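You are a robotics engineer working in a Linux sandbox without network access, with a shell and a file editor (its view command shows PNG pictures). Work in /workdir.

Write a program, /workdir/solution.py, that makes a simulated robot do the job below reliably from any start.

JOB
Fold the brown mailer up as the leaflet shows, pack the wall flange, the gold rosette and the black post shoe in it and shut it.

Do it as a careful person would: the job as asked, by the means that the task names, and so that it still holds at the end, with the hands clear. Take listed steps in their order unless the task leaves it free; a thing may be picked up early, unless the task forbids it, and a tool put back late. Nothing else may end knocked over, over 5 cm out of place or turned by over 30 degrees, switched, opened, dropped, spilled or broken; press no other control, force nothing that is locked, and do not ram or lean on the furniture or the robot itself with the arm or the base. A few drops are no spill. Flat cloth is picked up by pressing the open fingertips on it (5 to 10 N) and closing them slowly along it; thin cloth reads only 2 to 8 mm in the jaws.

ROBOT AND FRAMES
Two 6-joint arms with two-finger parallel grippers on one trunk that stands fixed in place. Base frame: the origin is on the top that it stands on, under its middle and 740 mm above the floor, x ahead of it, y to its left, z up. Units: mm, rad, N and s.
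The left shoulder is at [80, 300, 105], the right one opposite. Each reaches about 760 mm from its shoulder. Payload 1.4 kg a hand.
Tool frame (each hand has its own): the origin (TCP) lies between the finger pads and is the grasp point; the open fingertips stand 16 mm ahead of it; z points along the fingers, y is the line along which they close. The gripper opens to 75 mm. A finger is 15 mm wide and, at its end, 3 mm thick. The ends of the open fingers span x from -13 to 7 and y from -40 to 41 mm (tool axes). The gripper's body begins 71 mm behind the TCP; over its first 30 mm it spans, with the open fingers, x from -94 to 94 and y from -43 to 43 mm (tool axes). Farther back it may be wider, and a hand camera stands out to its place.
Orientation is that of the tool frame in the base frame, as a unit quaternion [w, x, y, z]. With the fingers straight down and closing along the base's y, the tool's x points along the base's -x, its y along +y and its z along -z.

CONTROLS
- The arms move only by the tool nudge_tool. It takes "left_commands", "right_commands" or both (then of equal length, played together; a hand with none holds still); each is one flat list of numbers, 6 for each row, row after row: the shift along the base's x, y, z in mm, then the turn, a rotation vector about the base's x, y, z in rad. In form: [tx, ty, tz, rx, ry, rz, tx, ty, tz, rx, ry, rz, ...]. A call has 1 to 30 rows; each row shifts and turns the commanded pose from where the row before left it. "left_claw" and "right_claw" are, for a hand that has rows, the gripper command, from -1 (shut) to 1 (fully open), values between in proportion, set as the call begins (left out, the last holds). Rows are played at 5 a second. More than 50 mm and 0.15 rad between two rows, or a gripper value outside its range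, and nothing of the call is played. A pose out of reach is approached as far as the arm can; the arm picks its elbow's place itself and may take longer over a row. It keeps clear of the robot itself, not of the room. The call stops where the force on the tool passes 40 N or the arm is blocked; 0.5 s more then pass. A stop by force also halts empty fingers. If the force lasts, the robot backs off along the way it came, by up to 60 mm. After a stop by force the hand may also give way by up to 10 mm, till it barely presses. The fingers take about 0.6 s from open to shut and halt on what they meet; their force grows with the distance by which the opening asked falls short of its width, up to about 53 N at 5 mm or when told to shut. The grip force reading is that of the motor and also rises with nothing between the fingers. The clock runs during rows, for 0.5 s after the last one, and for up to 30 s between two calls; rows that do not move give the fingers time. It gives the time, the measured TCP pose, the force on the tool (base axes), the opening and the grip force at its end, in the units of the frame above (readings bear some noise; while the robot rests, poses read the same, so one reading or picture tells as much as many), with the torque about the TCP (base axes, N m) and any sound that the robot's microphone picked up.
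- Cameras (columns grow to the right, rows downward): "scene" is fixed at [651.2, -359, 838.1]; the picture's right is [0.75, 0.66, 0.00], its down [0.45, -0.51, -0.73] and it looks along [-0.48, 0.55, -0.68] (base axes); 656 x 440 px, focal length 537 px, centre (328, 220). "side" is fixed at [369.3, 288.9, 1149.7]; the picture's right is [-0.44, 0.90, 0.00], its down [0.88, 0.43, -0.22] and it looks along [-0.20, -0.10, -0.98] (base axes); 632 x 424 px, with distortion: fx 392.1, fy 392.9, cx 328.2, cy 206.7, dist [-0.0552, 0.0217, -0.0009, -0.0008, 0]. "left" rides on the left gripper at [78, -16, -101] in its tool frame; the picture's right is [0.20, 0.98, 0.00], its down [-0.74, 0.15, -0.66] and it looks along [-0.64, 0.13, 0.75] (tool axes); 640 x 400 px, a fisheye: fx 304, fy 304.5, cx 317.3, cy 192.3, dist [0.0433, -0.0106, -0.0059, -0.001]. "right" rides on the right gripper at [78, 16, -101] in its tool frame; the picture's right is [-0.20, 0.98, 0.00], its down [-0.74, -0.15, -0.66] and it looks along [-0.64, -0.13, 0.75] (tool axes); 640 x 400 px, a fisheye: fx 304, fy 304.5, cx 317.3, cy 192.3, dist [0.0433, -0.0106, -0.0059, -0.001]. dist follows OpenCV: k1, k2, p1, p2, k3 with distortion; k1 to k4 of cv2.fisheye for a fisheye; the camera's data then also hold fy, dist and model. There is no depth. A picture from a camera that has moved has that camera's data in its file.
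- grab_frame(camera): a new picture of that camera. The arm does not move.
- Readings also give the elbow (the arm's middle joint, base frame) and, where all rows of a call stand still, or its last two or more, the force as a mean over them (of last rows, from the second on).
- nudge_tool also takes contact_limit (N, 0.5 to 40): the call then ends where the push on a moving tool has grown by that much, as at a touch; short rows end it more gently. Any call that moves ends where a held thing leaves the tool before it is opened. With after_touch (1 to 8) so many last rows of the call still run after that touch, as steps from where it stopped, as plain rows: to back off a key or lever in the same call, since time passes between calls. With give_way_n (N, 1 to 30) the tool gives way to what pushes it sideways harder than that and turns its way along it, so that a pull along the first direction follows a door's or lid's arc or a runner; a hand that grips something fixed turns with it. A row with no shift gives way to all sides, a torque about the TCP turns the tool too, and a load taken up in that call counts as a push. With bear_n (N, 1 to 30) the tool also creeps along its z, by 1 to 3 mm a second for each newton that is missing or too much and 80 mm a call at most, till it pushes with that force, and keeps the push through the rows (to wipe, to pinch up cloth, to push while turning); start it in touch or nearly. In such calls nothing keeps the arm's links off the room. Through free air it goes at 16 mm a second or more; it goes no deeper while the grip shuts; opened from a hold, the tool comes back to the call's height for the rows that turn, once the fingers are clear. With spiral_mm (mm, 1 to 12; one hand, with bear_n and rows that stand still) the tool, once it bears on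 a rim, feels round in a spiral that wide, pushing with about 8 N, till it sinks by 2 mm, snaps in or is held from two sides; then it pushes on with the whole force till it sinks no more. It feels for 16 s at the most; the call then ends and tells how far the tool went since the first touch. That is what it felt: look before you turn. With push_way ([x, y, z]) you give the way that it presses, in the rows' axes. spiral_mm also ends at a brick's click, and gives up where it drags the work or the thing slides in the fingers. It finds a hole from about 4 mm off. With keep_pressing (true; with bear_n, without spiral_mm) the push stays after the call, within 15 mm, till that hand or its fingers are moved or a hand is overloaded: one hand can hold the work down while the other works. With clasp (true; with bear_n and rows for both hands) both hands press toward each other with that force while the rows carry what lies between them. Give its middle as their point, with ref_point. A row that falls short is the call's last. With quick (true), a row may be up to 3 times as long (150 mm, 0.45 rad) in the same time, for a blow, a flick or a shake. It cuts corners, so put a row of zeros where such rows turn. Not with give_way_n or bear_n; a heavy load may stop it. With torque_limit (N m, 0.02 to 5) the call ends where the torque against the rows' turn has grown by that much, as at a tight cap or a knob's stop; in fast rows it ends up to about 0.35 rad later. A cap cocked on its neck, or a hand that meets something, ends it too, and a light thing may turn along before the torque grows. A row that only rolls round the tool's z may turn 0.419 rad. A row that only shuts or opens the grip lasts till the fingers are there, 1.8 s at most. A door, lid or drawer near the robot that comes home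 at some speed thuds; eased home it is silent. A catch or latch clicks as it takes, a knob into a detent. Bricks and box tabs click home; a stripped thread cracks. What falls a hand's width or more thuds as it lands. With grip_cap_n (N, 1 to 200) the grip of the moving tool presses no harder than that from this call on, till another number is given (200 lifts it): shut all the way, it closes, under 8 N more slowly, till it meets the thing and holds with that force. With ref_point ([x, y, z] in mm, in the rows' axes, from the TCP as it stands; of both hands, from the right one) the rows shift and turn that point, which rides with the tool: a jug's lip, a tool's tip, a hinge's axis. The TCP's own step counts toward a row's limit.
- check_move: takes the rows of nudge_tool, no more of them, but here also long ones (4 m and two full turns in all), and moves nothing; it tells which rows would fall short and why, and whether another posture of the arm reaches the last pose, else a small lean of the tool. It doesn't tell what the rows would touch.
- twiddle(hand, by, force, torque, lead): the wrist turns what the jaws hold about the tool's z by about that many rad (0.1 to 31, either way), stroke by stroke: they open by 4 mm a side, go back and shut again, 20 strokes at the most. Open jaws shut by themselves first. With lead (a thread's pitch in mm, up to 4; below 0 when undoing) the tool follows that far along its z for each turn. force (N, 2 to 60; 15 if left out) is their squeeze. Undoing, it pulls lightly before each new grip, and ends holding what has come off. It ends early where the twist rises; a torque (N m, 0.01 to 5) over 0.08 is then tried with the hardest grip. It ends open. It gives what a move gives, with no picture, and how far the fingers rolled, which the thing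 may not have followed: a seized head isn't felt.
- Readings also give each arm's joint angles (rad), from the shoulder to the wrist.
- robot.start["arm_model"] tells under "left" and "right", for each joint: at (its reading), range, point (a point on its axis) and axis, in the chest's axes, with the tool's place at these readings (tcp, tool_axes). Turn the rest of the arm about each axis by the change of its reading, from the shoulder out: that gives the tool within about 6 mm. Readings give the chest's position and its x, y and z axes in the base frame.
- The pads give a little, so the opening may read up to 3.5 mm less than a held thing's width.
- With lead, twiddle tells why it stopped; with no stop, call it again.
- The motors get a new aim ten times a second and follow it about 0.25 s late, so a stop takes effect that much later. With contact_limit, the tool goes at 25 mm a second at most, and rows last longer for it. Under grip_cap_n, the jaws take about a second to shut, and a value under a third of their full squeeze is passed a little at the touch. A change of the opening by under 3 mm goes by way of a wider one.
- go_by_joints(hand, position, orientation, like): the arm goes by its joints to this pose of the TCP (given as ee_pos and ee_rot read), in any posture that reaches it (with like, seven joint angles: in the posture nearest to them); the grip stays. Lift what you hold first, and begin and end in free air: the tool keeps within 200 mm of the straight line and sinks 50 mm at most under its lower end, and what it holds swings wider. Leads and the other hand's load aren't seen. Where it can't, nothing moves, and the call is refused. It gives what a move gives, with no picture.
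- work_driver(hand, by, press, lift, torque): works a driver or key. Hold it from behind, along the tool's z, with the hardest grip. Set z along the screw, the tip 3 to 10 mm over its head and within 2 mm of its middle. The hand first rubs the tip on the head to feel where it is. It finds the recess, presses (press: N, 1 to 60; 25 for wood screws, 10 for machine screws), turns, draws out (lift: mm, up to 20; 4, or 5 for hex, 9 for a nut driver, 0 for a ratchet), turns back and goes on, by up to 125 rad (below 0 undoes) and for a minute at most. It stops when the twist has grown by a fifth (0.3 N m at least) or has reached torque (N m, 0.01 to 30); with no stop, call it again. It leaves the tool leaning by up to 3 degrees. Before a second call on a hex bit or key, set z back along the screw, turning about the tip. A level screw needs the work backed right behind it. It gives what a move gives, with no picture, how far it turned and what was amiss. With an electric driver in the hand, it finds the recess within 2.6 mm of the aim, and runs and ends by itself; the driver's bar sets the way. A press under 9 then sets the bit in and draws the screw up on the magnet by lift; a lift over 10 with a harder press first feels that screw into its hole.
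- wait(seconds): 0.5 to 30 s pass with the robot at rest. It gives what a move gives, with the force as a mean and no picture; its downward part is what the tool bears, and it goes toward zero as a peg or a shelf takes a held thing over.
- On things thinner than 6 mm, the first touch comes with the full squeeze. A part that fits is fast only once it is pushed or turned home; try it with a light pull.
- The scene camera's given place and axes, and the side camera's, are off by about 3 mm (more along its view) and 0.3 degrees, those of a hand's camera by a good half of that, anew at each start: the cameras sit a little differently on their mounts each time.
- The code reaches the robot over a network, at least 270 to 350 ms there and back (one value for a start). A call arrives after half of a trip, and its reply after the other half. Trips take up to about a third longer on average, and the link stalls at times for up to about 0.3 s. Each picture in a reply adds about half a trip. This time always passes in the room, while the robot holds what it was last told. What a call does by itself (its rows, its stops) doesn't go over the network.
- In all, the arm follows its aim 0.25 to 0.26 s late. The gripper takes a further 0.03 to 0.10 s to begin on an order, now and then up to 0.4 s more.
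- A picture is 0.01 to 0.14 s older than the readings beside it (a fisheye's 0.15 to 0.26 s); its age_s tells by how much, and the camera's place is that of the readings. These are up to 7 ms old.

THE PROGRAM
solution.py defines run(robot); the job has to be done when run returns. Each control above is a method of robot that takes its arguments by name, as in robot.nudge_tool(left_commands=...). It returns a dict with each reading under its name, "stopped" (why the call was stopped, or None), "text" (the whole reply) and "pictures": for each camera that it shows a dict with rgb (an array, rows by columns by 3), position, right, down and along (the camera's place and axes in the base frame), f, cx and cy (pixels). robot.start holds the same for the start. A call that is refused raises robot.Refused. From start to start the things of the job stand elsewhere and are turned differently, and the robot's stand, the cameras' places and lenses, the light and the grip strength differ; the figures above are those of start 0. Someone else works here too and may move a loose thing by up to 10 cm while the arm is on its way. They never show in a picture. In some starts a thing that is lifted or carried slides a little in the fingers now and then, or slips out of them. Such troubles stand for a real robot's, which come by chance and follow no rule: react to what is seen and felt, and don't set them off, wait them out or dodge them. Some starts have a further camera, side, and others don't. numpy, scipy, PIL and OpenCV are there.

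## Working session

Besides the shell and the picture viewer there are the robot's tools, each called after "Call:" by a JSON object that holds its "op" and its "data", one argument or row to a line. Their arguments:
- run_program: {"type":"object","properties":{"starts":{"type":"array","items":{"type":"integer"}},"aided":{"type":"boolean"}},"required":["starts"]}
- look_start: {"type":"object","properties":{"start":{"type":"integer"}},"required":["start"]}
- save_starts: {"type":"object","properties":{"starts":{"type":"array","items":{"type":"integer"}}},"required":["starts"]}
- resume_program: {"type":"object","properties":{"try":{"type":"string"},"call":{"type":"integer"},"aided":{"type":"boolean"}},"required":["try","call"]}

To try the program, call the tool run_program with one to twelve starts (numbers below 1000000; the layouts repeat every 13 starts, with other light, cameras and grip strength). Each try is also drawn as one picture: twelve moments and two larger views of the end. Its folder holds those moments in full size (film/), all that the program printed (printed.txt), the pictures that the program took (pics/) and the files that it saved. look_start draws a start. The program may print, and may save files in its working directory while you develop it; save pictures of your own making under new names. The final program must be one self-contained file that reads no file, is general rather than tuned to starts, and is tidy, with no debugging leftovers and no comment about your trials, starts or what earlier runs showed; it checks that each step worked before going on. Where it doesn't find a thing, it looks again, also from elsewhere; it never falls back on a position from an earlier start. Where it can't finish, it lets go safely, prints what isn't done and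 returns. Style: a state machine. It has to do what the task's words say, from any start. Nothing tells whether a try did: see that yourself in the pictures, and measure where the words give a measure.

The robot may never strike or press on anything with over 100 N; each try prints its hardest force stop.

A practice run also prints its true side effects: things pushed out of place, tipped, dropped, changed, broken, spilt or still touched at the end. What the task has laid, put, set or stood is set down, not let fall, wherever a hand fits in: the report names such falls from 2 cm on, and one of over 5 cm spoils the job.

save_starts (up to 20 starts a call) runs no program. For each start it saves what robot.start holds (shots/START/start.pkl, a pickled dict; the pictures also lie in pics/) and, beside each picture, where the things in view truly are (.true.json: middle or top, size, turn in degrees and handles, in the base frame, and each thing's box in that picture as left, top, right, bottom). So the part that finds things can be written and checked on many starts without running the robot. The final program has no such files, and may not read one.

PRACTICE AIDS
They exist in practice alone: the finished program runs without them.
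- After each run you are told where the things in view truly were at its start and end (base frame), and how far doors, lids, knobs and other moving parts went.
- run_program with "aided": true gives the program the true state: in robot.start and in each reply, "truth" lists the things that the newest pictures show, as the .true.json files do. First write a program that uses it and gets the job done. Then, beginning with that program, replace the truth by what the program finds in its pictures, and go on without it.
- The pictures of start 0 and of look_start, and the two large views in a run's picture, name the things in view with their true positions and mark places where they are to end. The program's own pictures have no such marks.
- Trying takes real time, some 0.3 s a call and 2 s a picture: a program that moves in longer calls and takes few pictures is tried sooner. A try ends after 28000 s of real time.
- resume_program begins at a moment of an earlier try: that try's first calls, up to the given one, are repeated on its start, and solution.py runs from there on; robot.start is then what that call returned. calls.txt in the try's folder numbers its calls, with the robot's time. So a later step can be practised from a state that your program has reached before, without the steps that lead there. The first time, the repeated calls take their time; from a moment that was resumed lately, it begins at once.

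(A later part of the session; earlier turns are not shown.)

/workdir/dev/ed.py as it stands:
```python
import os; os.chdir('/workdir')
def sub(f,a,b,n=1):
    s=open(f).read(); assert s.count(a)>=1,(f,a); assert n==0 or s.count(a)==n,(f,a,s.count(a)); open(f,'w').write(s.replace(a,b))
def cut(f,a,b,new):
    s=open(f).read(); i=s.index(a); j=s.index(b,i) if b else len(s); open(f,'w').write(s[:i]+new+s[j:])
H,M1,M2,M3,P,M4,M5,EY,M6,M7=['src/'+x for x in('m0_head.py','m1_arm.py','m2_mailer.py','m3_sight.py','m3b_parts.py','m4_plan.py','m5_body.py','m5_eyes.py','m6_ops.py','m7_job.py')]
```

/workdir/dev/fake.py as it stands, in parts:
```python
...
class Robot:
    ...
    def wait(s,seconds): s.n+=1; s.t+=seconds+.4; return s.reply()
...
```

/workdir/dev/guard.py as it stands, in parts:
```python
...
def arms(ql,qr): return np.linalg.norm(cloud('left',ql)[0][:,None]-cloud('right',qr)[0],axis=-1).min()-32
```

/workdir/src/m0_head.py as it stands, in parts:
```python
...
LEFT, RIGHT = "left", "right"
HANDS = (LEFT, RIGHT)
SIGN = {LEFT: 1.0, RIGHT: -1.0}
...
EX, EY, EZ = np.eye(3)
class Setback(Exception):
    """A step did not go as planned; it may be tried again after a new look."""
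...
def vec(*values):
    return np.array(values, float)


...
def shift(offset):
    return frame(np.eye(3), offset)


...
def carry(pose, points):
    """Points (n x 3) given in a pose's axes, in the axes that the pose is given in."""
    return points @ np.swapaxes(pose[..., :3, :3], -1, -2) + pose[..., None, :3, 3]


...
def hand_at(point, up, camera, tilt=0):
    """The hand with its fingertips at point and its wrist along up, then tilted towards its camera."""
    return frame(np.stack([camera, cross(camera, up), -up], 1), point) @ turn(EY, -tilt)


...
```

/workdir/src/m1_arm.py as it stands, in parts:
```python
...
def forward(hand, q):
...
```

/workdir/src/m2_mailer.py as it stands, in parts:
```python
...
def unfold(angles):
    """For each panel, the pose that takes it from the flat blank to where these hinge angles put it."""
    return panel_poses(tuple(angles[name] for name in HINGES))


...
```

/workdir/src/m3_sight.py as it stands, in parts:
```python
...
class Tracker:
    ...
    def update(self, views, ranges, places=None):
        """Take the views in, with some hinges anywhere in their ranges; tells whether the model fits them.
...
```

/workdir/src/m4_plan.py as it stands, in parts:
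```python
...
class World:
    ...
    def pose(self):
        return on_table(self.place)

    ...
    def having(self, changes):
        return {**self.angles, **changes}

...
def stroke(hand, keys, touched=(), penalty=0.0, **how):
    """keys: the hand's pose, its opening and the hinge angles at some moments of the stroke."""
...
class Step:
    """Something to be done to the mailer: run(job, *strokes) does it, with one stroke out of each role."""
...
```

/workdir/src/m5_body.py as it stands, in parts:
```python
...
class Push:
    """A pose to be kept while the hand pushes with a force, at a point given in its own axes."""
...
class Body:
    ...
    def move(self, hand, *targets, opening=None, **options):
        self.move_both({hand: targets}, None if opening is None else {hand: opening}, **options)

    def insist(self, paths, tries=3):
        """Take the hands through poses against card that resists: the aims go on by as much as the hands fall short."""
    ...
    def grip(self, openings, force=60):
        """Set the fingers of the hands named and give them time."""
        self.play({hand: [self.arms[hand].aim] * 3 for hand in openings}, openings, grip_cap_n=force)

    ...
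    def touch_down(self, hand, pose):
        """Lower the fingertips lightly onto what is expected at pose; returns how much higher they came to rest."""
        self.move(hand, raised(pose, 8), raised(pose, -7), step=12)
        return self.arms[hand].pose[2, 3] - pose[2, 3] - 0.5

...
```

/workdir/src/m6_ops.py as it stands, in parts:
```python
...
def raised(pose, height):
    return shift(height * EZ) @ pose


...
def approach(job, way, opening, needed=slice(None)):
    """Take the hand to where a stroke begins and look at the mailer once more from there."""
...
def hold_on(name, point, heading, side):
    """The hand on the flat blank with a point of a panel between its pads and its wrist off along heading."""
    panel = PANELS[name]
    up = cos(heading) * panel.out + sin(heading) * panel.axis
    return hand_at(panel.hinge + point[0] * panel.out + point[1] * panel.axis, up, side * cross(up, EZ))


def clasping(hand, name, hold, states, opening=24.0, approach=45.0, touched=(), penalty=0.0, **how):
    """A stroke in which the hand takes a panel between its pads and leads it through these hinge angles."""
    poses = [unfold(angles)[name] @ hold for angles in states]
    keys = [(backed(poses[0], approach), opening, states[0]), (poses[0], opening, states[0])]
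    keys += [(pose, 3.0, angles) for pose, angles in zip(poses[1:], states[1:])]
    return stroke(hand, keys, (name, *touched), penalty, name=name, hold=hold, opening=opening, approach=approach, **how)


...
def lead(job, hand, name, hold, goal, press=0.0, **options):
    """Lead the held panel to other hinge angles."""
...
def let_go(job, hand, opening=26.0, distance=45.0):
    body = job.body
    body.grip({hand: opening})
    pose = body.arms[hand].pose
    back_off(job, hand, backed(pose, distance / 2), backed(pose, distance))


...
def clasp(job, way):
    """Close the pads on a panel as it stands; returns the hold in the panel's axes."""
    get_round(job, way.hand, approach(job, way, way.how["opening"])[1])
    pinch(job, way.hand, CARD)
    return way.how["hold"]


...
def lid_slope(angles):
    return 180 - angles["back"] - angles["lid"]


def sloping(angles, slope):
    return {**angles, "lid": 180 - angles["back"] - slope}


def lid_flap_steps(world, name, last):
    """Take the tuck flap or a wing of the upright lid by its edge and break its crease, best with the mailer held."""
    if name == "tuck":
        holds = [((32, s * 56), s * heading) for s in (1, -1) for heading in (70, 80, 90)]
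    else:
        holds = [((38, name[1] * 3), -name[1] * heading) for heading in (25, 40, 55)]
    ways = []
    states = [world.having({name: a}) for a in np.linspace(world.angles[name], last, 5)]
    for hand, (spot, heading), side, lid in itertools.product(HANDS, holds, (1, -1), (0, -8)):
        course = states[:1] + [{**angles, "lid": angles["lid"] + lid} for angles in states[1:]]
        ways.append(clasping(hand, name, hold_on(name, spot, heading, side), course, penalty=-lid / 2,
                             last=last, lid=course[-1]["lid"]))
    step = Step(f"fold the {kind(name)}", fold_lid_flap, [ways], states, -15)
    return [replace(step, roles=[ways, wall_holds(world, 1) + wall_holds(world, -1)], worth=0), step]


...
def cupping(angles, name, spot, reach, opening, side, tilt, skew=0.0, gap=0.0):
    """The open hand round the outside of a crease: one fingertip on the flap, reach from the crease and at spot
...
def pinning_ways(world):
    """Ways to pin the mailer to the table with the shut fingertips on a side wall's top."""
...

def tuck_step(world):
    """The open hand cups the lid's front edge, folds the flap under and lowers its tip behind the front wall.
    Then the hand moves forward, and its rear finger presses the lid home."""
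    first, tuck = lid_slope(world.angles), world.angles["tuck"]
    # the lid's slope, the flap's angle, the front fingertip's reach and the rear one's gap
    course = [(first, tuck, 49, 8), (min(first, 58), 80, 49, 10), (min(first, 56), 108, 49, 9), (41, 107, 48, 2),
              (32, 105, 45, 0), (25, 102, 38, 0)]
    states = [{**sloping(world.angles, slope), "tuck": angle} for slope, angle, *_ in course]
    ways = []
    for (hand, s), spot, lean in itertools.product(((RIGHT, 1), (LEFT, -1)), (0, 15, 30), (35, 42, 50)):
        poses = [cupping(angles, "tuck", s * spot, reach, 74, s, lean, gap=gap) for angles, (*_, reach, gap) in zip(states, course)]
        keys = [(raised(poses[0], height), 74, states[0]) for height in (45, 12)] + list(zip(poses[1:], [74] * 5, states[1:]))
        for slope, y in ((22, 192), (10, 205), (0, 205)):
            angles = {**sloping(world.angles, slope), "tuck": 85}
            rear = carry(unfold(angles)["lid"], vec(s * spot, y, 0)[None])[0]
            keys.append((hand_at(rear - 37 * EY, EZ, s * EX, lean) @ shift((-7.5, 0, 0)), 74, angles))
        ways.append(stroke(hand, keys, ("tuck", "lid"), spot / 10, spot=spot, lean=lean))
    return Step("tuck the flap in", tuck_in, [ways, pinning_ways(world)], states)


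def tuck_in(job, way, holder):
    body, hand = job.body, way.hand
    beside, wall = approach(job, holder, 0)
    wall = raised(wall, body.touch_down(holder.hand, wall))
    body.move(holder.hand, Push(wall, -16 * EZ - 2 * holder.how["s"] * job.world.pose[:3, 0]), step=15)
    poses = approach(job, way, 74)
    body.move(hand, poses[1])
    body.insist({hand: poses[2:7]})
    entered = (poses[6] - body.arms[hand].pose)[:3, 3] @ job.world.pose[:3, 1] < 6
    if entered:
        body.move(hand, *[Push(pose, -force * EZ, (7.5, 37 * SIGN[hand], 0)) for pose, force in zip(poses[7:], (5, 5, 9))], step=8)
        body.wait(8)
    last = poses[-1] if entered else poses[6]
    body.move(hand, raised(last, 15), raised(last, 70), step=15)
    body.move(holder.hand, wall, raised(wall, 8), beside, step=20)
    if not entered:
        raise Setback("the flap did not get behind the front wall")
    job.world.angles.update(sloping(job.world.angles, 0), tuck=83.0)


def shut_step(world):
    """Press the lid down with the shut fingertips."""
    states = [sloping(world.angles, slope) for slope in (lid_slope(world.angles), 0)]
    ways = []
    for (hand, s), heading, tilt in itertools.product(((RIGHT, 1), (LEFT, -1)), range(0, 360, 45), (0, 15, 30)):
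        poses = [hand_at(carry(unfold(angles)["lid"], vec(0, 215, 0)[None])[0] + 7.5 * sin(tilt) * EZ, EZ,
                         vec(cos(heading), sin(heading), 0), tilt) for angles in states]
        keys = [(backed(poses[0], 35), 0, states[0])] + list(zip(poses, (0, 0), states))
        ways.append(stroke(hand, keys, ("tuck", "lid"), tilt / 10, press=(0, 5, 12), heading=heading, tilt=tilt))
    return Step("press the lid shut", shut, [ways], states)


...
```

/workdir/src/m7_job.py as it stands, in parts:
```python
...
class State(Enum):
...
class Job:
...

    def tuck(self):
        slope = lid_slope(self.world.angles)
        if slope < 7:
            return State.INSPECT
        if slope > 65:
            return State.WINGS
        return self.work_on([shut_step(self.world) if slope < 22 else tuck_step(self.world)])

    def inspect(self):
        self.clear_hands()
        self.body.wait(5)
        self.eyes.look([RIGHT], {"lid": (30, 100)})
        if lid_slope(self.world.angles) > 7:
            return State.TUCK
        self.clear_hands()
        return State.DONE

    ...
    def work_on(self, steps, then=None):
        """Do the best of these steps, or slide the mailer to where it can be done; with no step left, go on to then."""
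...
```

```bash
cd /workdir; cat > dev/e1.py <<'E'
from ed import *
cut(M6,'def tuck_step','def shut_step','''def tuck_step(world):
    """The open hand cups the lid's front edge, folds the flap under and lowers its tip behind the front wall.
    Then the hand moves forward, and its rear finger presses the lid home. The lid draws the back wall upright."""
    first, back = lid_slope(world.angles), world.angles["back"]
    # the lid's slope, the back wall's and the flap's angles, the front fingertip's reach and the rear one's gap
    course = [(first, back, world.angles["tuck"], 48, 8), (min(first, 58), back, 80, 48, 9), (min(first, 56), back, 108, 48, 8),
              (41, 88, 109, 47, 2), (32, 89, 108, 45, 0), (25, 90, 104, 38, 0), (18, 90, 99, 26, 0)]
    states = [sloping(world.having({"back": wall, "tuck": flap}), slope) for slope, wall, flap, *_ in course]
    ways = []
    for (hand, s), spot, lean in itertools.product(((RIGHT, 1), (LEFT, -1)), (0, 15, 30), (35, 42, 50)):
        poses = [cupping(angles, "tuck", s * spot, reach, 70, s, lean, gap=gap) for angles, (*_, reach, gap) in zip(states, course)]
        keys = [(raised(poses[0], height), 70, states[0]) for height in (45, 12)] + list(zip(poses[1:], [70] * 6, states[1:]))
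        for slope, y in ((14, 192), (7, 205), (0, 205)):
            angles = sloping(world.having({"back": 89, "tuck": 85}), slope)
            rear = carry(unfold(angles)["lid"], vec(s * spot, y, 0)[None])[0]
            keys.append((hand_at(rear - 37 * EY, EZ, s * EX, lean) @ shift((-7.5, 0, 0)), 75, angles))
        ways.append(stroke(hand, keys, ("tuck", "lid"), spot / 10, spot=spot, lean=lean))
    return Step("tuck the flap in", tuck_in, [ways, pinning_ways(world)], states)


def pin(job, holder):
    """Pin the mailer down by a side wall; returns what lets go of it again."""
    body, hand = job.body, holder.hand
    beside, wall = approach(job, holder, 0)
    wall = raised(wall, body.touch_down(hand, wall))
    body.move(hand, Push(wall, -16 * EZ - 2 * holder.how["s"] * job.world.pose[:3, 0]), step=15)
    return partial(body.move, hand, wall, raised(wall, 8), beside, step=20)


def tuck_in(job, way, holder):
    body, hand = job.body, way.hand
    unpin = pin(job, holder)
    poses = approach(job, way, 70)
    body.move(hand, poses[1])
    body.insist({hand: poses[2:8]})
    entered = (poses[7] - body.arms[hand].pose)[:3, 3] @ job.world.pose[:3, 1] < 6
    if entered:
        body.grip({hand: 75})
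        body.move(hand, *[Push(pose, -force * EZ, (7.5, 37 * SIGN[hand], 0)) for pose, force in zip(poses[8:], (9, 8, 10))], step=8)
        body.wait(8)
    last = poses[-1] if entered else poses[7]
    body.move(hand, raised(last, 15), raised(last, 70), opening=75, step=15)
    unpin()
    if not entered:
        raise Setback("the flap did not get behind the front wall")
    job.world.angles.update(sloping(job.world.having({"back": 89.0}), 0), tuck=83.0)


def reopen_step(world):
    """Take the flap that has stayed outside and lift the lid by it, until the flap can pass over the front wall again."""
    first, ways = lid_slope(world.angles), []
    for hand, side, spot, heading, tuck in itertools.product(HANDS, (1, -1), (-50, 0, 50), range(-90, 91, 30), (0, 20, 35)):
        states = [sloping(world.having({"tuck": world.angles["tuck"] + share * tuck}), first + share * (64 - first))
                  for share in np.linspace(0, 1, 4)]
        if abs(heading) < 70 or heading * spot > 0:
            ways.append(clasping(hand, "tuck", hold_on("tuck", (42, 1.15 * spot), heading, side), states, goal=states[-1]))
    return Step("lift the lid again", reopen, [ways, pinning_ways(world)], states)


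def reopen(job, way, holder):
    unpin, angles, goal = pin(job, holder), job.world.angles, way.how["goal"]
    hold, tuck = clasp(job, way), angles["tuck"]
    lead(job, way.hand, "tuck", hold, {"lid": goal["lid"], "tuck": goal["tuck"]})
    job.body.wait(8)
    lead(job, way.hand, "tuck", hold, {"lid": goal["lid"] + 20, "tuck": tuck})
    let_go(job, way.hand)
    unpin()


''')
cut(M7,'    def tuck(self):','    def inspect','''    def tuck(self):
        angles, slope = self.world.angles, lid_slope(self.world.angles)
        if slope < 7 and angles["tuck"] > 62:
            return State.INSPECT
        if slope > 65 or (slope > 40 and min(angles["wing", s] for s in (1, -1)) < 66):
            return State.WINGS
        if slope < 36:
            return self.work_on([shut_step(self.world) if flap_is_inside(angles) else reopen_step(self.world)])
        return self.work_on([tuck_step(self.world)])

''')
sub(M6,'''def lid_flap_steps''','''def flap_is_inside(angles):
    """Whether the tuck flap's tip is behind the front wall. Outside, it would spring well forward."""
    return carry(unfold(angles)["tuck"], vec(0, 301, 0)[None])[0, 1] > -78


def lid_flap_steps''')
E
./R dev/e1.py; ./F 81 9106 575 603 | grep -v "^  u" | cut -c1-230; grep -v "^  u" runs/081_start9106/log.txt | awk '$2>=641 && $2<=658' | cut -c1-250 | sed 's/ u([^)]*)//g' | tail -12
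```

```text
575 lerile ok  612/614  left  0.5s
575 t1245 look (225,-13,-91) err -7,6,-0.4  front=87 back=89
## 575 STATION t1245 wall1629 cpu184
## 575 PACK t1245 wall1630 cpu185
> 575 pack 21 left m18 tilt=39 [40. 21. 57.]
576 travel<park R (411,122,153.3)(443,106,153.3) F(-0,2,1) w35.8 g0 
577 travel<pick_up L (-663,-249,79.3)(-717,-197,79.7) F(-2,1,0) w74.7 g0 
578 le wall flange [  8.7 694.6  15. ] 0.68 err [-11.3  12.6   0. ]
579 pick_up<pack L (-675,-261,25.1)(-729,-210,25.3) F(-1,1,-0) w74.7 g0 
580 pick_up<pack L (-683,-253,24.1)(-722,-217,24.3) F(-1,1,1) w52.7 g16 
581 pick_up<pack L (-684,-253,24.1)(-721,-218,24.3) F(-0,1,1) w52.0 g40 
582 pick_up<pack L (-681,-253,73.7)(-719,-217,73.3) F(1,0,-3) w52.0 g41 
583 travel<approach L (-225,-103,496.5)(-233,-103,547.9) F(-1,1,-3) w52.0 g40 
584 travel<approach L (-137,-121,497.6)(-143,-111,548.2) F(-0,-1,-0) w52.0 g40 {'left hand out of reach': "row 8 (row 8: the arm can't take that pose from this posture; short by 33.0 mm and 0.087 rad)"}
!! 584 Setback in packing the parts: the arm was stopped on its way.
585 withdraw<unwind L (-137,-123,495.8)(-142,-113,546.5) F(0,-0,0) w52.0 g41 
586 back_off<withdraw L (-135,-125,543.5)(-140,-114,594.2) F(0,-0,-3) w52.0 g40 
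587 travel<put_back L (-684,-252,79.7)(-722,-217,79.8) F(-0,1,0) w52.0 g40 
588 travel<put_back L (-683,-252,73.7)(-721,-216,73.4) F(-1,0,1) w52.0 g41 
589 put_back<unwind L (-685,-252,24.1)(-723,-216,24.5) F(-1,1,4) w52.0 g40 
590 put_back<unwind L (-674,-260,71.7)(-728,-208,71.5) F(1,-0,-1) w75.0 g0 
592 travel<view_of L (-323,36,598.9)(-250,33,582.7) F(-0,0,-2) w75.0 g0 
593 travel<view_of L (-290,-1,616.3)(-221,-25,599.7) F(-0,0,2) w75.0 g0 {'left hand out of reach': "row 5 (row 5: the arm can't take that pose from this posture; short by 17.0 mm and 0.07 rad)"}
595 lescsi ok  571/728  left  0.3s
595 t1307 look (222,-14,-91) err -10,5,-0.2  front=84? back=87
596 travel<view_of L (-289,5,614.8)(-220,-19,597.9) F(0,-1,1) w75.0 g0 {'left hand out of reach': "row 1 (row 1: the arm can't take that pose from this posture; short by 24.0 mm and 0.122 rad)"}
598 scsi wall flange [ 18. 684.  15.] 0.72 err [-1.  1.  0.]
599 travel<view_of L (-666,-102,129.4)(-608,-146,146.7) F(-1,0,-0) w75.0 g0 
601 le wall flange [ 14.  687.3  15. ] 0.66 err [-5.   4.3  0. ]
> 601 pack 20 left m22 tilt=39 [40. 21. 57.]
602 travel<pick_up L (-727,-245,75.8)(-663,-206,76.6) F(-1,0,-0) w75.0 g0 
603 le wall flange [ 21.3 693.2  15. ] 0.71 err [ 2.3 10.2  0. ]
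  . 647 pick_up<pack L (-730,-235,72.9)(-685,-207,73.4) F(-1,-0,-1) w53.0 g41 
  . 648 travel<approach L (-136,-219,500.4)(-147,-268,517.1) F(0,0,-3) w53.0 g40 
  . 649 travel<approach L (-141,-259,595.1)(-166,-293,627.3) F(0,0,1) w53.0 g40 {'left hand out of reach, approached as far as the arm can': "row 17 (row 17: the arm can't take that pose from this posture; short by 25.0 mm and 0.07 r
!! 649 Setback in packing the parts: the arm was stopped on its way.
  . 650 withdraw<unwind L (-141,-259,592.0)(-165,-293,624.5) F(-1,0,2) w53.0 g41 
  . 651 travel<put_back L (-245,-256,383.3)(-232,-250,434.4) F(-1,-0,0) w53.0 g40 {'left hand out of reach, approached as far as the arm can': 'row 10 (row 10: joint 4 at its end (1 is at the shoulder); short by 24.0 mm and 0.087 rad
  . 653 travel<view_of L (-248,-255,377.4)(-234,-248,428.2) F(-0,-0,-0) w53.0 g40 {'left hand out of reach, approached as far as the arm can': 'row 1 (row 1: joint 4 at its end (1 is at the shoulder); short by 10.0 mm and 0.105 rad)'
  = 655 t1470 look (217,-13,-92) err -15,6,-0.9  front=86? back=87
> 655 pack 12 left m10 tilt=45 [40. 21. 58.]
  . 656 travel<pick_up L (-248,-248,367.7)(-230,-240,439.9) F(-0,-0,1) w75.0 g0 {'left hand out of reach, approached as far as the arm can': 'row 1 (row 1: joint 4 at its end (1 is at the shoulder); short by 36.0 mm and 0.122 rad)', 
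!! 656 Setback in packing the parts: the arm was stopped on its way.
  . 658 travel<view_of L (-249,-247,363.8)(-230,-237,435.6) F(-0,-0,0) w75.0 g0 {'left hand out of reach, approached as far as the arm can': 'row 1 (row 1: joint 4 at its end (1 is at the shoulder); short by 12.0 mm and 0.105 rad)', 
```

```bash
cd /workdir; wc -l src/*.py; ls dev; cat solution.py; ls runs 2>/dev/null | tail -15
```

```text
   142 src/m0_head.py
   177 src/m1_arm.py
   142 src/m2_mailer.py
   400 src/m3_sight.py
    47 src/m3b_parts.py
   305 src/m4_plan.py
   180 src/m5_body.py
   148 src/m5_eyes.py
   784 src/m6_ops.py
   213 src/m7_job.py
  2538 total
__pycache__
bd.py
cal1.pkl
cal12.pkl
cal12n.pkl
caln0.pkl
caln12.pkl
caln3.pkl
caln8.pkl
cam.py
d.py
e1.py
e24.py
ed.py
fake.py
fm.py
g1.py
g2.py
g3.py
g4.py
guard.npy
guard.py
guardS.pkl
h.py
h2.py
h3.py
k0.py
kin.py
lib0.py
lib1.py
lib2.py
load.py
log.txt
m6_old1.py
m6_old2.py
meas12.pkl
ov.py
r1.py
seq.py
shape.py
t1.py
t10.py
t11.py
t12.py
t13.py
t14.py
t15.py
t16.py
t17.py
t18.py
t2.py
t20.py
t21.py
t22.py
t23.py
t24.py
t25.py
t26.py
t27.py
t3.py
t4.py
t5.py
t6.py
t7.py
t8.py
t9.py
tab.py
tr.py
u1.py
u2.py
u3.py
u4.py
u5.py
u6.py
u7.py
u8.py
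u9.py
v1.py
v2.py
v3.py
v4.py
variant
w1.py
w2.py
w3.py
w4.py
x1.py
import sys; sys.path.insert(0,'/workdir/dev')
import h3
def run(robot): h3.main(robot,limit=2900,setbacks=10)
078_start13
079_start13
080_start13
081_start10407
081_start1300
081_start13009
081_start2601
081_start26010
081_start39011
081_start3902
081_start52012
081_start5203
081_start6504
081_start7805
081_start9106
```

```bash
cd /workdir; cat src/m0_head.py src/m1_arm.py src/m5_body.py
```

```text
"""Fold a roll-end mailer, pack three fittings in it and shut it.

Lengths are in mm, angles in degrees (joint angles in rad). A pose is a 4 x 4 matrix. A hand's pose
is that of the point midway between its fingertips, with the tool's axes.
"""
import itertools
import re
from collections import Counter
from contextlib import suppress
from dataclasses import dataclass, field, replace
from enum import Enum
from functools import cached_property, lru_cache, partial

import cv2
import numpy as np
from scipy.linalg import block_diag
from scipy.spatial.transform import Rotation

LEFT, RIGHT = "left", "right"
HANDS = (LEFT, RIGHT)
SIGN = {LEFT: 1.0, RIGHT: -1.0}
OTHER = {LEFT: RIGHT, RIGHT: LEFT}
EX, EY, EZ = np.eye(3)


class Setback(Exception):
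    """A step did not go as planned; it may be tried again after a new look."""


class Lost(Setback):
    """A part is not where it was last seen."""

    def __init__(self, name):
        super().__init__(f"the {name} is not where it was")
        self.name = name


class GiveUp(Exception):
    """The job cannot be finished."""


# ------------------------------------------------------------------------------------ geometry

def sin(angle):
    return np.sin(np.radians(angle))


def cos(angle):
    return np.cos(np.radians(angle))


def wrap(angle):
    return (angle + 180) % 360 - 180


def vec(*values):
    return np.array(values, float)


def norm(v):
    return np.sqrt(np.einsum("...i,...i", v, v))


def cross(a, b):
    return a[..., [1, 2, 0]] * b[..., [2, 0, 1]] - a[..., [2, 0, 1]] * b[..., [1, 2, 0]]


def grid(*values):
    return np.array(list(itertools.product(*values)), float)


def rotation(axis, radians):
    """Rotation matrices about one unit axis, for any array of angles."""
    x, y, z = axis
    k = np.array([[0, -z, y], [z, 0, -x], [-y, x, 0]])
    a = np.asarray(radians, float)[..., None, None]
    return np.eye(3) + np.sin(a) * k + (1 - np.cos(a)) * (k @ k)


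def rotvec(matrix):
    return Rotation.from_matrix(matrix).as_rotvec()


def frame(axes, origin):
    axes, origin = np.asarray(axes, float), np.asarray(origin, float)
    out = np.zeros(np.broadcast_shapes(axes.shape[:-2], origin.shape[:-1]) + (4, 4))
    out[..., :3, :3], out[..., :3, 3], out[..., 3, 3] = axes, origin, 1
    return out


def shift(offset):
    return frame(np.eye(3), offset)


def turn(axis, angle, about=(0, 0, 0)):
    """A turn about the line along axis through the point about."""
    r = rotation(axis, np.radians(angle))
    return frame(r, about - r @ np.asarray(about, float))


def twist(values):
    """The pose for a shift and a rotation vector, given as six numbers."""
    return frame(Rotation.from_rotvec(values[3:], degrees=True).as_matrix(), values[:3])


def inverse(pose):
    r = np.swapaxes(pose[..., :3, :3], -1, -2)
    return frame(r, -(r @ pose[..., :3, 3:])[..., 0])


def carry(pose, points):
    """Points (n x 3) given in a pose's axes, in the axes that the pose is given in."""
    return points @ np.swapaxes(pose[..., :3, :3], -1, -2) + pose[..., None, :3, 3]


def on_table(place):
    """The pose of a place (x, y, yaw) on the table."""
    place = np.asarray(place, float)
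    return frame(rotation(EZ, np.radians(place[..., 2])), place * (1, 1, 0))


def blend(a, b, steps):
    """Poses on the straight way from a (left out) to b."""
    t = np.arange(1, steps + 1)[:, None] / steps
    spin = Rotation.from_rotvec(t * rotvec(b[:3, :3] @ a[:3, :3].T)).as_matrix()
    return list(frame(spin @ a[:3, :3], a[:3, 3] + t * (b[:3, 3] - a[:3, 3])))


def hand_at(point, up, camera, tilt=0):
    """The hand with its fingertips at point and its wrist along up, then tilted towards its camera."""
    return frame(np.stack([camera, cross(camera, up), -up], 1), point) @ turn(EY, -tilt)


def cylinder_gap(points, centre, radius, top):
    out = np.hypot(points[..., 0] - centre[0], points[..., 1] - centre[1]) - radius
    over = points[..., 2] - top
    return np.hypot(np.maximum(out, 0), np.maximum(over, 0)) + np.minimum(np.maximum(out, over), 0)


def block_gap(points, pose, half):
    d = np.abs((points - pose[:3, 3]) @ pose[:3, :3]) - half
    return norm(np.maximum(d, 0)) + np.minimum(d.max(-1), 0)


# ---------------------------------------------------------------------------------------- arms

JOINT_LOW = vec(-2.58309, -1.53589, 0.03491, -1.53589, 0.03491, -2.05949)
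JOINT_HIGH = vec(3.01942, 2.05949, 3.05433, 1.53589, 3.10669, 2.05949)
STIFFNESS = vec(80, 80, 80, 10, 10, 10) * 1000          # N mm / rad
SAG = np.radians([0, 0.065, 0.065, 0.45, 0.45, 0])      # give beyond the encoders, per N m of weight
TRUNK_LEAN = vec(0, 0, 0, 0, -0.7, 0)
UPPER_ARM, FOREARM, WRIST = 264.0, vec(245, 0, 60), 74.0
TCP_TO_TIPS = shift((-3, 0, 16))
WRIST_TO_TIPS = vec(41, 0, 182.3)
TOOL_AXES = np.array([[0, 0, 1.0], [0, 1, 0], [-1, 0, 0]])

# Spheres (x, distance from the pad, height over the tips, radius) that fill a finger and the rest of the hand.
FINGER = np.array([(3, 4, 14, 4), (-6, 4, 14, 4), (4, 6, 26, 6.5), (-8, 6, 26, 6.5), (-20, 5, 26, 5),
                   (2, 9, 38, 9), (-15, 9, 38, 9), (-34, 7, 38, 7), (-1, 12, 52, 12), (-24, 12, 52, 12),
                   (-45, 11, 52, 11), (-62, 9, 54, 9), (-4, 15, 66, 15), (-30, 15, 66, 15), (-55, 14, 66, 14),
                   (-82, 12, 68, 12)], float)
PALM = np.array([(x, y, 86, 13) for x in (0, -27, -54, -81) for y in (-32, -11, 11, 32)]
                + [(-41, 0, d, 30) for d in (115, 145)]
                + [(-78, 0, 106, 14), (15, -4, 131, 9), (35, -7, 131, 9), (55, -11, 130, 9), (91, -16, 122, 22)], float)
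# The corners of the larger shape that the controller keeps clear of the robot itself.
GUARDED = np.array([(13, 42, -6), (3, -48, -8), (-117, 42, -106), (0, 75, -86), (-69, 72, -77), (-128, -30, -94),
                    (10, -68, -83), (-71, -83, -93), (103, -19, -146), (78, -26, -91), (-82, -16, -136),
                    (35, -16, -164), (-41, 0, -46)], float)
GUARD_RADII = np.array([16] * len(GUARDED) + [40] + [48] * 9, np.float32)      # then the wrist and the links


@dataclass
class Links:
    """Points on the joints' axes, from the shoulder out, the axes themselves and the hand's pose."""
    points: list
    axes: list
    pose: np.ndarray


def forward(hand, q):
    s = SIGN[hand]
    q = np.asarray(q, float)
    base = vec(60, 300 * s, 105) + 0 * q[..., :3]
    r1 = rotation(EZ, -s * q[..., 0])
    r2 = r1 @ rotation(EY, q[..., 1])
    r3 = r2 @ rotation(EY, q[..., 2] - np.pi / 2)
    r4 = r3 @ rotation(EY, q[..., 3])
    r5 = r4 @ rotation(EZ, s * (q[..., 4] - np.pi / 2))
    tool = r5 @ rotation(EX, -s * q[..., 5]) @ TOOL_AXES
    shoulder = base + 20 * r1[..., 0]
    elbow = shoulder + UPPER_ARM * r2[..., 2]
    knuckle = elbow + r3 @ FOREARM
    wrist = knuckle + WRIST * r4[..., 0]
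    across = r1[..., 1]
    return Links([base, shoulder, elbow, knuckle, wrist, wrist],
                 [-s * r1[..., 2], across, across, across, s * r4[..., 2], -s * r5[..., 0]],
                 frame(tool, wrist + tool @ WRIST_TO_TIPS))


def backward(hand, pose):
    """Joint angles for a pose, and by how many degrees the arm falls short of being stretched or folded."""
    s = SIGN[hand]
    tool = pose[..., :3, :3]
    d = pose[..., :3, 3] - tool @ WRIST_TO_TIPS - vec(60, 300 * s, 105)
    heading = np.arctan2(d[..., 1], d[..., 0])
    local = rotation(EZ, -heading) @ tool
    swing = np.arcsin(np.clip(local[..., 1, 2], -1, 1))
    pitch = (np.arctan2(-local[..., 2, 2], local[..., 0, 2]) + np.pi / 2) % (2 * np.pi) - np.pi / 2
    out = np.hypot(d[..., 0], d[..., 1]) - 20 - WRIST * np.cos(pitch)
    rise = d[..., 2] + WRIST * np.sin(pitch)
    fore = norm(FOREARM)
    c = (out ** 2 + rise ** 2 - UPPER_ARM ** 2 - fore ** 2) / (2 * UPPER_ARM * fore)
    bend = np.arccos(np.clip(c, -1, 1))
    q2 = np.arctan2(out, rise) - np.arctan2(fore * np.sin(bend), UPPER_ARM + fore * np.cos(bend))
    q3 = bend + np.arctan2(FOREARM[2], FOREARM[0])
    roll = rotation(EZ, -swing) @ rotation(EY, -pitch) @ local @ TOOL_AXES.T
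    q = np.stack([-s * heading, q2, q3, pitch - q2 - q3 + np.pi / 2, np.pi / 2 + s * swing,
                  -s * np.arctan2(roll[..., 2, 1], roll[..., 1, 1])], -1)
    return q, 100 * (0.93 - np.abs(c))


def joint_margin(q):
    return np.degrees(np.minimum(q - JOINT_LOW, JOINT_HIGH - q).min(-1))


def joint_torques(links, force, point):
    return np.stack([(cross(point - p, force) * a).sum(-1) for p, a in zip(links.points, links.axes)], -1)


def sag(hand, q):
    links = forward(hand, q)
    _, shoulder, elbow, knuckle, wrist, _ = links.points
    centre = links.pose[..., :3, 3] - 106 * links.pose[..., :3, 2]
    masses = ((1.2, (shoulder + elbow) / 2), (1.0, (elbow + knuckle) / 2), (0.45, (knuckle + wrist) / 2),
              (0.4, wrist), (0.7, centre))
    return SAG * sum(joint_torques(links, -9.81e-3 * mass * EZ, point) * (np.arange(6) <= i + 1)
                     for i, (mass, point) in enumerate(masses))


def hand_spheres(hand, opening):
    """Centres, in the hand's axes, and radii."""
    fingers = [FINGER[:, :3] * (1, s, -1) + (0, s * opening / 2, 0) for s in (1, -1)]
    return (np.vstack(fingers + [PALM[:, :3] * (1, SIGN[hand], -1)]),
            np.concatenate([FINGER[:, 3], FINGER[:, 3], PALM[:, 3]]))


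def along(a, b, fractions):
    return a[..., None, :] + (b - a)[..., None, :] * np.asarray(fractions, float)[:, None]


def arm_spheres(hand, links, opening, loaded):
    _, shoulder, elbow, knuckle, wrist, _ = links.points
    centres, radii = hand_spheres(hand, opening)
    if loaded:
        centres, radii = np.vstack([centres, -5 * EZ]), np.append(radii, opening / 2)
    parts = [carry(links.pose, centres), along(wrist, knuckle, (0, 0.5, 1)),
             along(knuckle, elbow, np.arange(1, 7) / 6), along(elbow, shoulder, np.arange(1, 7) / 6)]
    return np.concatenate(parts, -2), np.concatenate([radii, [38] * 3, [33] * 6, [42] * 6])


def guarded_points(hand, links):
    _, shoulder, elbow, knuckle, wrist, _ = links.points
    return np.concatenate([carry(links.pose, GUARDED * (1, SIGN[hand], 1)), wrist[..., None, :],
                           along(knuckle, elbow, np.arange(5) / 5), along(elbow, shoulder, np.arange(4) / 4)], -2)


def body_gap(hand, links):
    """How far the arm is from where the controller stops it short of the robot's own body."""
    points = guarded_points(hand, links)
    own = points[..., :len(GUARDED) + 1, :]
    shoulder, upper = links.points[1][..., None, :], (links.points[2] - links.points[1])[..., None, :]
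    t = np.clip(((own - shoulder) * upper).sum(-1, keepdims=True) / UPPER_ARM ** 2, 0, 1)
    return np.minimum.reduce([(cylinder_gap(points, (0, 0), 8, 1e4) - GUARD_RADII).min(-1),
                              cylinder_gap(points, (0, 0), 50, 85).min(-1),
                              cylinder_gap(own, (30, 300), 92, 137).min(-1),
                              cylinder_gap(own, (30, -300), 92, 137).min(-1),
                              norm(own - shoulder - t * upper).min(-1) - 47])


def arms_gap(a, b):
    """The same between the guarded points of two arms."""
    square = (a * a).sum(-1)[..., :, None] + (b * b).sum(-1)[..., None, :] - 2 * a @ np.swapaxes(b, -1, -2)
    return (np.sqrt(np.maximum(square, 0)) - GUARD_RADII - GUARD_RADII[:, None]).min((-1, -2))


class Arm:
    """One arm, with the offsets between what its motors read and where it truly is."""
    doubt = np.r_[np.radians([0.6, 0.6, 0.6, 4, 3, 3]), 18, 12, 4, 0.5, 0.5, 0.1]
    drift = np.r_[np.radians([0.02, 0.02, 0.02, 0.08, 0.08, 0.08]), 0.3, 0.3, 0.3, 0, 0, 0]

    def __init__(self, hand):
        self.hand = hand
        self.offsets = np.zeros(12)     # six joints, then the mount's shift and turn
        self.aim = None                 # the joint angles last commanded
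        self.q = None                   # the joint angles last read
        self.opening = 75.0
        self.loaded = False             # whether it carries a part
        self.force = np.zeros(3)

    @property
    def mount(self):
        base = shift((60, 300 * SIGN[self.hand], 105))
        return base @ twist(self.offsets[6:] + TRUNK_LEAN) @ inverse(base)

    def links(self, q=None):
        q, mount = self.q if q is None else q, self.mount
        links = forward(self.hand, q + self.offsets[:6] + sag(self.hand, q))
        return Links([p @ mount[:3, :3].T + mount[:3, 3] for p in links.points], [a @ mount[:3, :3].T for a in links.axes],
                     mount @ links.pose)

    @property
    def pose(self):
        return self.links().pose

    def solve(self, pose):
        """Motor angles that truly bring the hand to pose, and their margin in degrees."""
        q, slack = backward(self.hand, inverse(self.mount) @ pose)
        q = q - self.offsets[:6] - sag(self.hand, q)
        return q, np.minimum(slack, joint_margin(q))


# -------------------------------------------------------------------------------------- motion

MOST_LEAD = vec(5, 5, 4, 2.2, 1.6, 0.5) * 1000 / STIFFNESS      # about 10 N at the fingertips


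@dataclass
class Push:
    """A pose to be kept while the hand pushes with a force, at a point given in its own axes."""
    pose: np.ndarray
    force: np.ndarray
    at: tuple = (0, 0, 0)


class Body:
    """Moves the arms through true poses and keeps their readings."""

    def __init__(self, robot, world):
        self.robot = robot
        self.arms = {hand: Arm(hand) for hand in HANDS}
        self.planner = Planner(self.arms, world)
        self.reply = None
        self.clicks = 0
        self.read(robot.start)
        for arm in self.arms.values():
            arm.aim = arm.q

    def read(self, reply):
        self.reply = reply
        self.clicks += str(reply.get("heard")).count("click")
        for hand, arm in self.arms.items():
            w, x, y, z = reply[hand + "_ee_rot"]
            tcp = frame(Rotation.from_quat([x, y, z, w]).as_matrix(), reply[hand + "_ee_pos"])
            arm.q = backward(hand, tcp @ TCP_TO_TIPS)[0]
            arm.opening = reply[hand + "_gripper_width"]
            arm.force = np.array(reply[hand + "_ft_force"])

    def wait(self, seconds):
        self.read(self.robot.wait(seconds=seconds))

    def aim_for(self, hand, target):
        """The soft joints push as hard as their aim lies beyond where they are."""
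        pose = target.pose if isinstance(target, Push) else target
        q, margin = self.arms[hand].solve(pose)
        if margin < -4:
            raise Setback("a pose is out of reach")
        if isinstance(target, Push):
            links = self.arms[hand].links(q)
            q = q + joint_torques(links, target.force, carry(pose, np.array([target.at]))[0]) / STIFFNESS
        return np.clip(q, JOINT_LOW + 0.003, JOINT_HIGH - 0.003)

    def play(self, aims, openings=None, step=45.0, patience=3, **options):
        """Take the arms through lists of joint angles; tells whether they got through.

        They go on past a row that falls a little short, and past a stop for something that left fingers meant to be empty."""
        rows = self.divide(aims, step)
        for first in range(0, len(rows[next(iter(rows))]) - 1, 30):
            call = dict(options)
            for h, path in rows.items():
                call[h + "_commands"] = self.commands(h, path[first:first + 31]).ravel().tolist()
                self.arms[h].aim = path[first:first + 31][-1]
                if openings and h in openings:
                    call[h + "_claw"] = float(np.clip(openings[h] / 37.5 - 1, -1, 1))
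            self.read(self.robot.nudge_tool(**call))
            stopped, short = self.reply["stopped"], self.shortfalls()
            if not stopped and not short:
                continue
            rest = {}
            if stopped:
                row = re.search(r"row (\d+)", stopped)
                row, harmless = (int(row[1]), "left the tool" in stopped) if row else (0, False)
                harmless = harmless and not any(self.arms[h].loaded for h in aims)
                rest = {h: [arm.aim] for h, arm in self.arms.items() if norm(arm.aim - arm.q) > 0.03}
                for arm in self.arms.values():
                    arm.aim = arm.q
            else:
                row, harmless = min(row for row, _ in short.values()), max(gap for _, gap in short.values()) < 15
                for h, path in rows.items():
                    leg = path[first + row - 1:first + row + 1]
                    length = self.commands(h, leg).reshape(2, 3)
                    share = short.get(h, (0, 0))[1] / (norm(length) @ (1, 150) + 1e-6)
                    self.arms[h].aim = leg[1] + min(share, 1) * (leg[0] - leg[1])
                row += 1
            rest.update({h: path[min(first + row, len(path) - 1):] for h, path in rows.items()})
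            finished = not stopped and first + row >= len(rows[next(iter(rows))])
            return harmless and (finished or patience > 0 and self.play(rest, None, step, patience - 1, **options))
        return True

    def divide(self, aims, step):
        """Rows of joint angles, as many for one hand as for the other, that lead from the present aims through these."""
        count = max(len(path) for path in aims.values())
        paths = {h: np.array([self.arms[h].aim, *path] + [path[-1]] * (count - len(path))) for h, path in aims.items()}
        rows = {h: [path[0]] for h, path in paths.items()}
        for i in range(count):
            for parts in itertools.count(1):
                legs = {h: along(path[i], path[i + 1], np.arange(parts + 1) / parts) for h, path in paths.items()}
                steps = np.vstack([self.commands(h, leg) for h, leg in legs.items()])
                if norm(steps[:, :3]).max() < step and norm(steps[:, 3:]).max() < 0.14 * min(1, 0.3 + step / 45):
                    break
            for h, leg in legs.items():
                rows[h] += list(leg[1:])
        return {h: np.array(path) for h, path in rows.items()}

    def shortfalls(self):
        """For each hand that the last call did not take all the way: the row that ended it, and about how far it fell short."""
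        short = {}
        for key, text in self.reply.items():
            if "out of reach" in key:
                row, gap = re.search(r"row (\d+)", text), re.search(r"short by ([\d.]+) mm and ([\d.]+) rad", text)
                short[LEFT if LEFT in key else RIGHT] = (int(row[1]) if row else 1, float(gap[1]) + 150 * float(gap[2]) if gap else 50)
        return short

    @staticmethod
    def commands(hand, q):
        tcp = forward(hand, q).pose @ inverse(TCP_TO_TIPS)
        spin = rotvec(tcp[1:, :3, :3] @ np.swapaxes(tcp[:-1, :3, :3], 1, 2))
        return np.hstack([np.diff(tcp[:, :3, 3], axis=0), spin])

    def move_both(self, targets, openings=None, **options):
        aims = {hand: [self.aim_for(hand, t) for t in path] for hand, path in targets.items()}
        if not self.play(aims, openings, **options):
            goals = {hand: path[-1].pose if isinstance(path[-1], Push) else path[-1] for hand, path in targets.items()}
            if self.reply["stopped"] or any(norm((self.arms[hand].pose - goal)[:3, 3]) > 10 for hand, goal in goals.items()):
                raise Setback("a move was stopped")

    def move(self, hand, *targets, opening=None, **options):
        self.move_both({hand: targets}, None if opening is None else {hand: opening}, **options)

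    def insist(self, paths, tries=3):
        """Take the hands through poses against card that resists: the aims go on by as much as the hands fall short."""
        leads = {hand: np.zeros(6) for hand in paths}
        for poses in zip(*paths.values()):
            goals = {hand: self.aim_for(hand, pose) for hand, pose in zip(paths, poses)}
            for _ in range(tries):
                if not self.play({hand: [np.clip(goal + leads[hand], JOINT_LOW + 0.003, JOINT_HIGH - 0.003)] * 2
                                  for hand, goal in goals.items()}, step=10):
                    raise Setback("a move was stopped")
                for hand, goal in goals.items():
                    leads[hand] = np.clip(leads[hand] + 1.2 * (goal - self.arms[hand].q), -MOST_LEAD, MOST_LEAD)
                if all(norm((self.arms[hand].pose - pose)[:3, 3]) < 2.5 for hand, pose in zip(paths, poses)):
                    break

    def grip(self, openings, force=60):
        """Set the fingers of the hands named and give them time."""
        self.play({hand: [self.arms[hand].aim] * 3 for hand in openings}, openings, grip_cap_n=force)

    def squeeze(self, hand, force=60):
        """Shut the fingers on what is between them, and once more if the motor does not take up the force."""
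        self.grip({hand: 0}, force)
        if self.reply[hand + "_grip_force"] < 0.6 * min(force, 45):
            self.grip({hand: self.arms[hand].opening + 4}, force)
            self.grip({hand: 0}, force)

    def touch_down(self, hand, pose):
        """Lower the fingertips lightly onto what is expected at pose; returns how much higher they came to rest."""
        self.move(hand, raised(pose, 8), raised(pose, -7), step=12)
        return self.arms[hand].pose[2, 3] - pose[2, 3] - 0.5

    def travel(self, hand, pose, opening=None):
        """Go round whatever is in the way to a pose in free air."""
        arm, goal = self.arms[hand], self.aim_for(hand, pose)
        if not self.play({hand: self.planner.route(hand, goal)}, None if opening is None else {hand: opening}):
            raise Setback("the arm was stopped on its way")
        if np.abs(arm.q - goal).max() > 0.022:       # an earlier stop has shifted the aim
            arm.aim = arm.q
            self.play({hand: [goal]})

    def can_reach(self, hand, targets):
        """Asks the controller whether it would take the arm through these targets, or very nearly."""
        aims = np.array([self.arms[hand].aim] + [self.aim_for(hand, target) for target in targets])
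        text = self.robot.check_move(**{hand + "_commands": self.commands(hand, aims).ravel().tolist()})["text"]
        rows, gap = re.search(r"fall short: row ([\d, ]+)", text), re.search(r"short by ([\d.]+) mm", text)
        return "fall short" not in text or bool(rows and gap and "," not in rows[1] and float(gap[1]) < 5)

    def park(self, hand):
        heading = vec(cos(28), SIGN[hand] * sin(28), 0)
        rest = hand_at(vec(60, 300 * SIGN[hand], 150) + 300 * heading, EZ, -heading, 25)
        if norm(self.arms[hand].pose[:3, 3] - rest[:3, 3]) > 40:
            self.travel(hand, rest)
```

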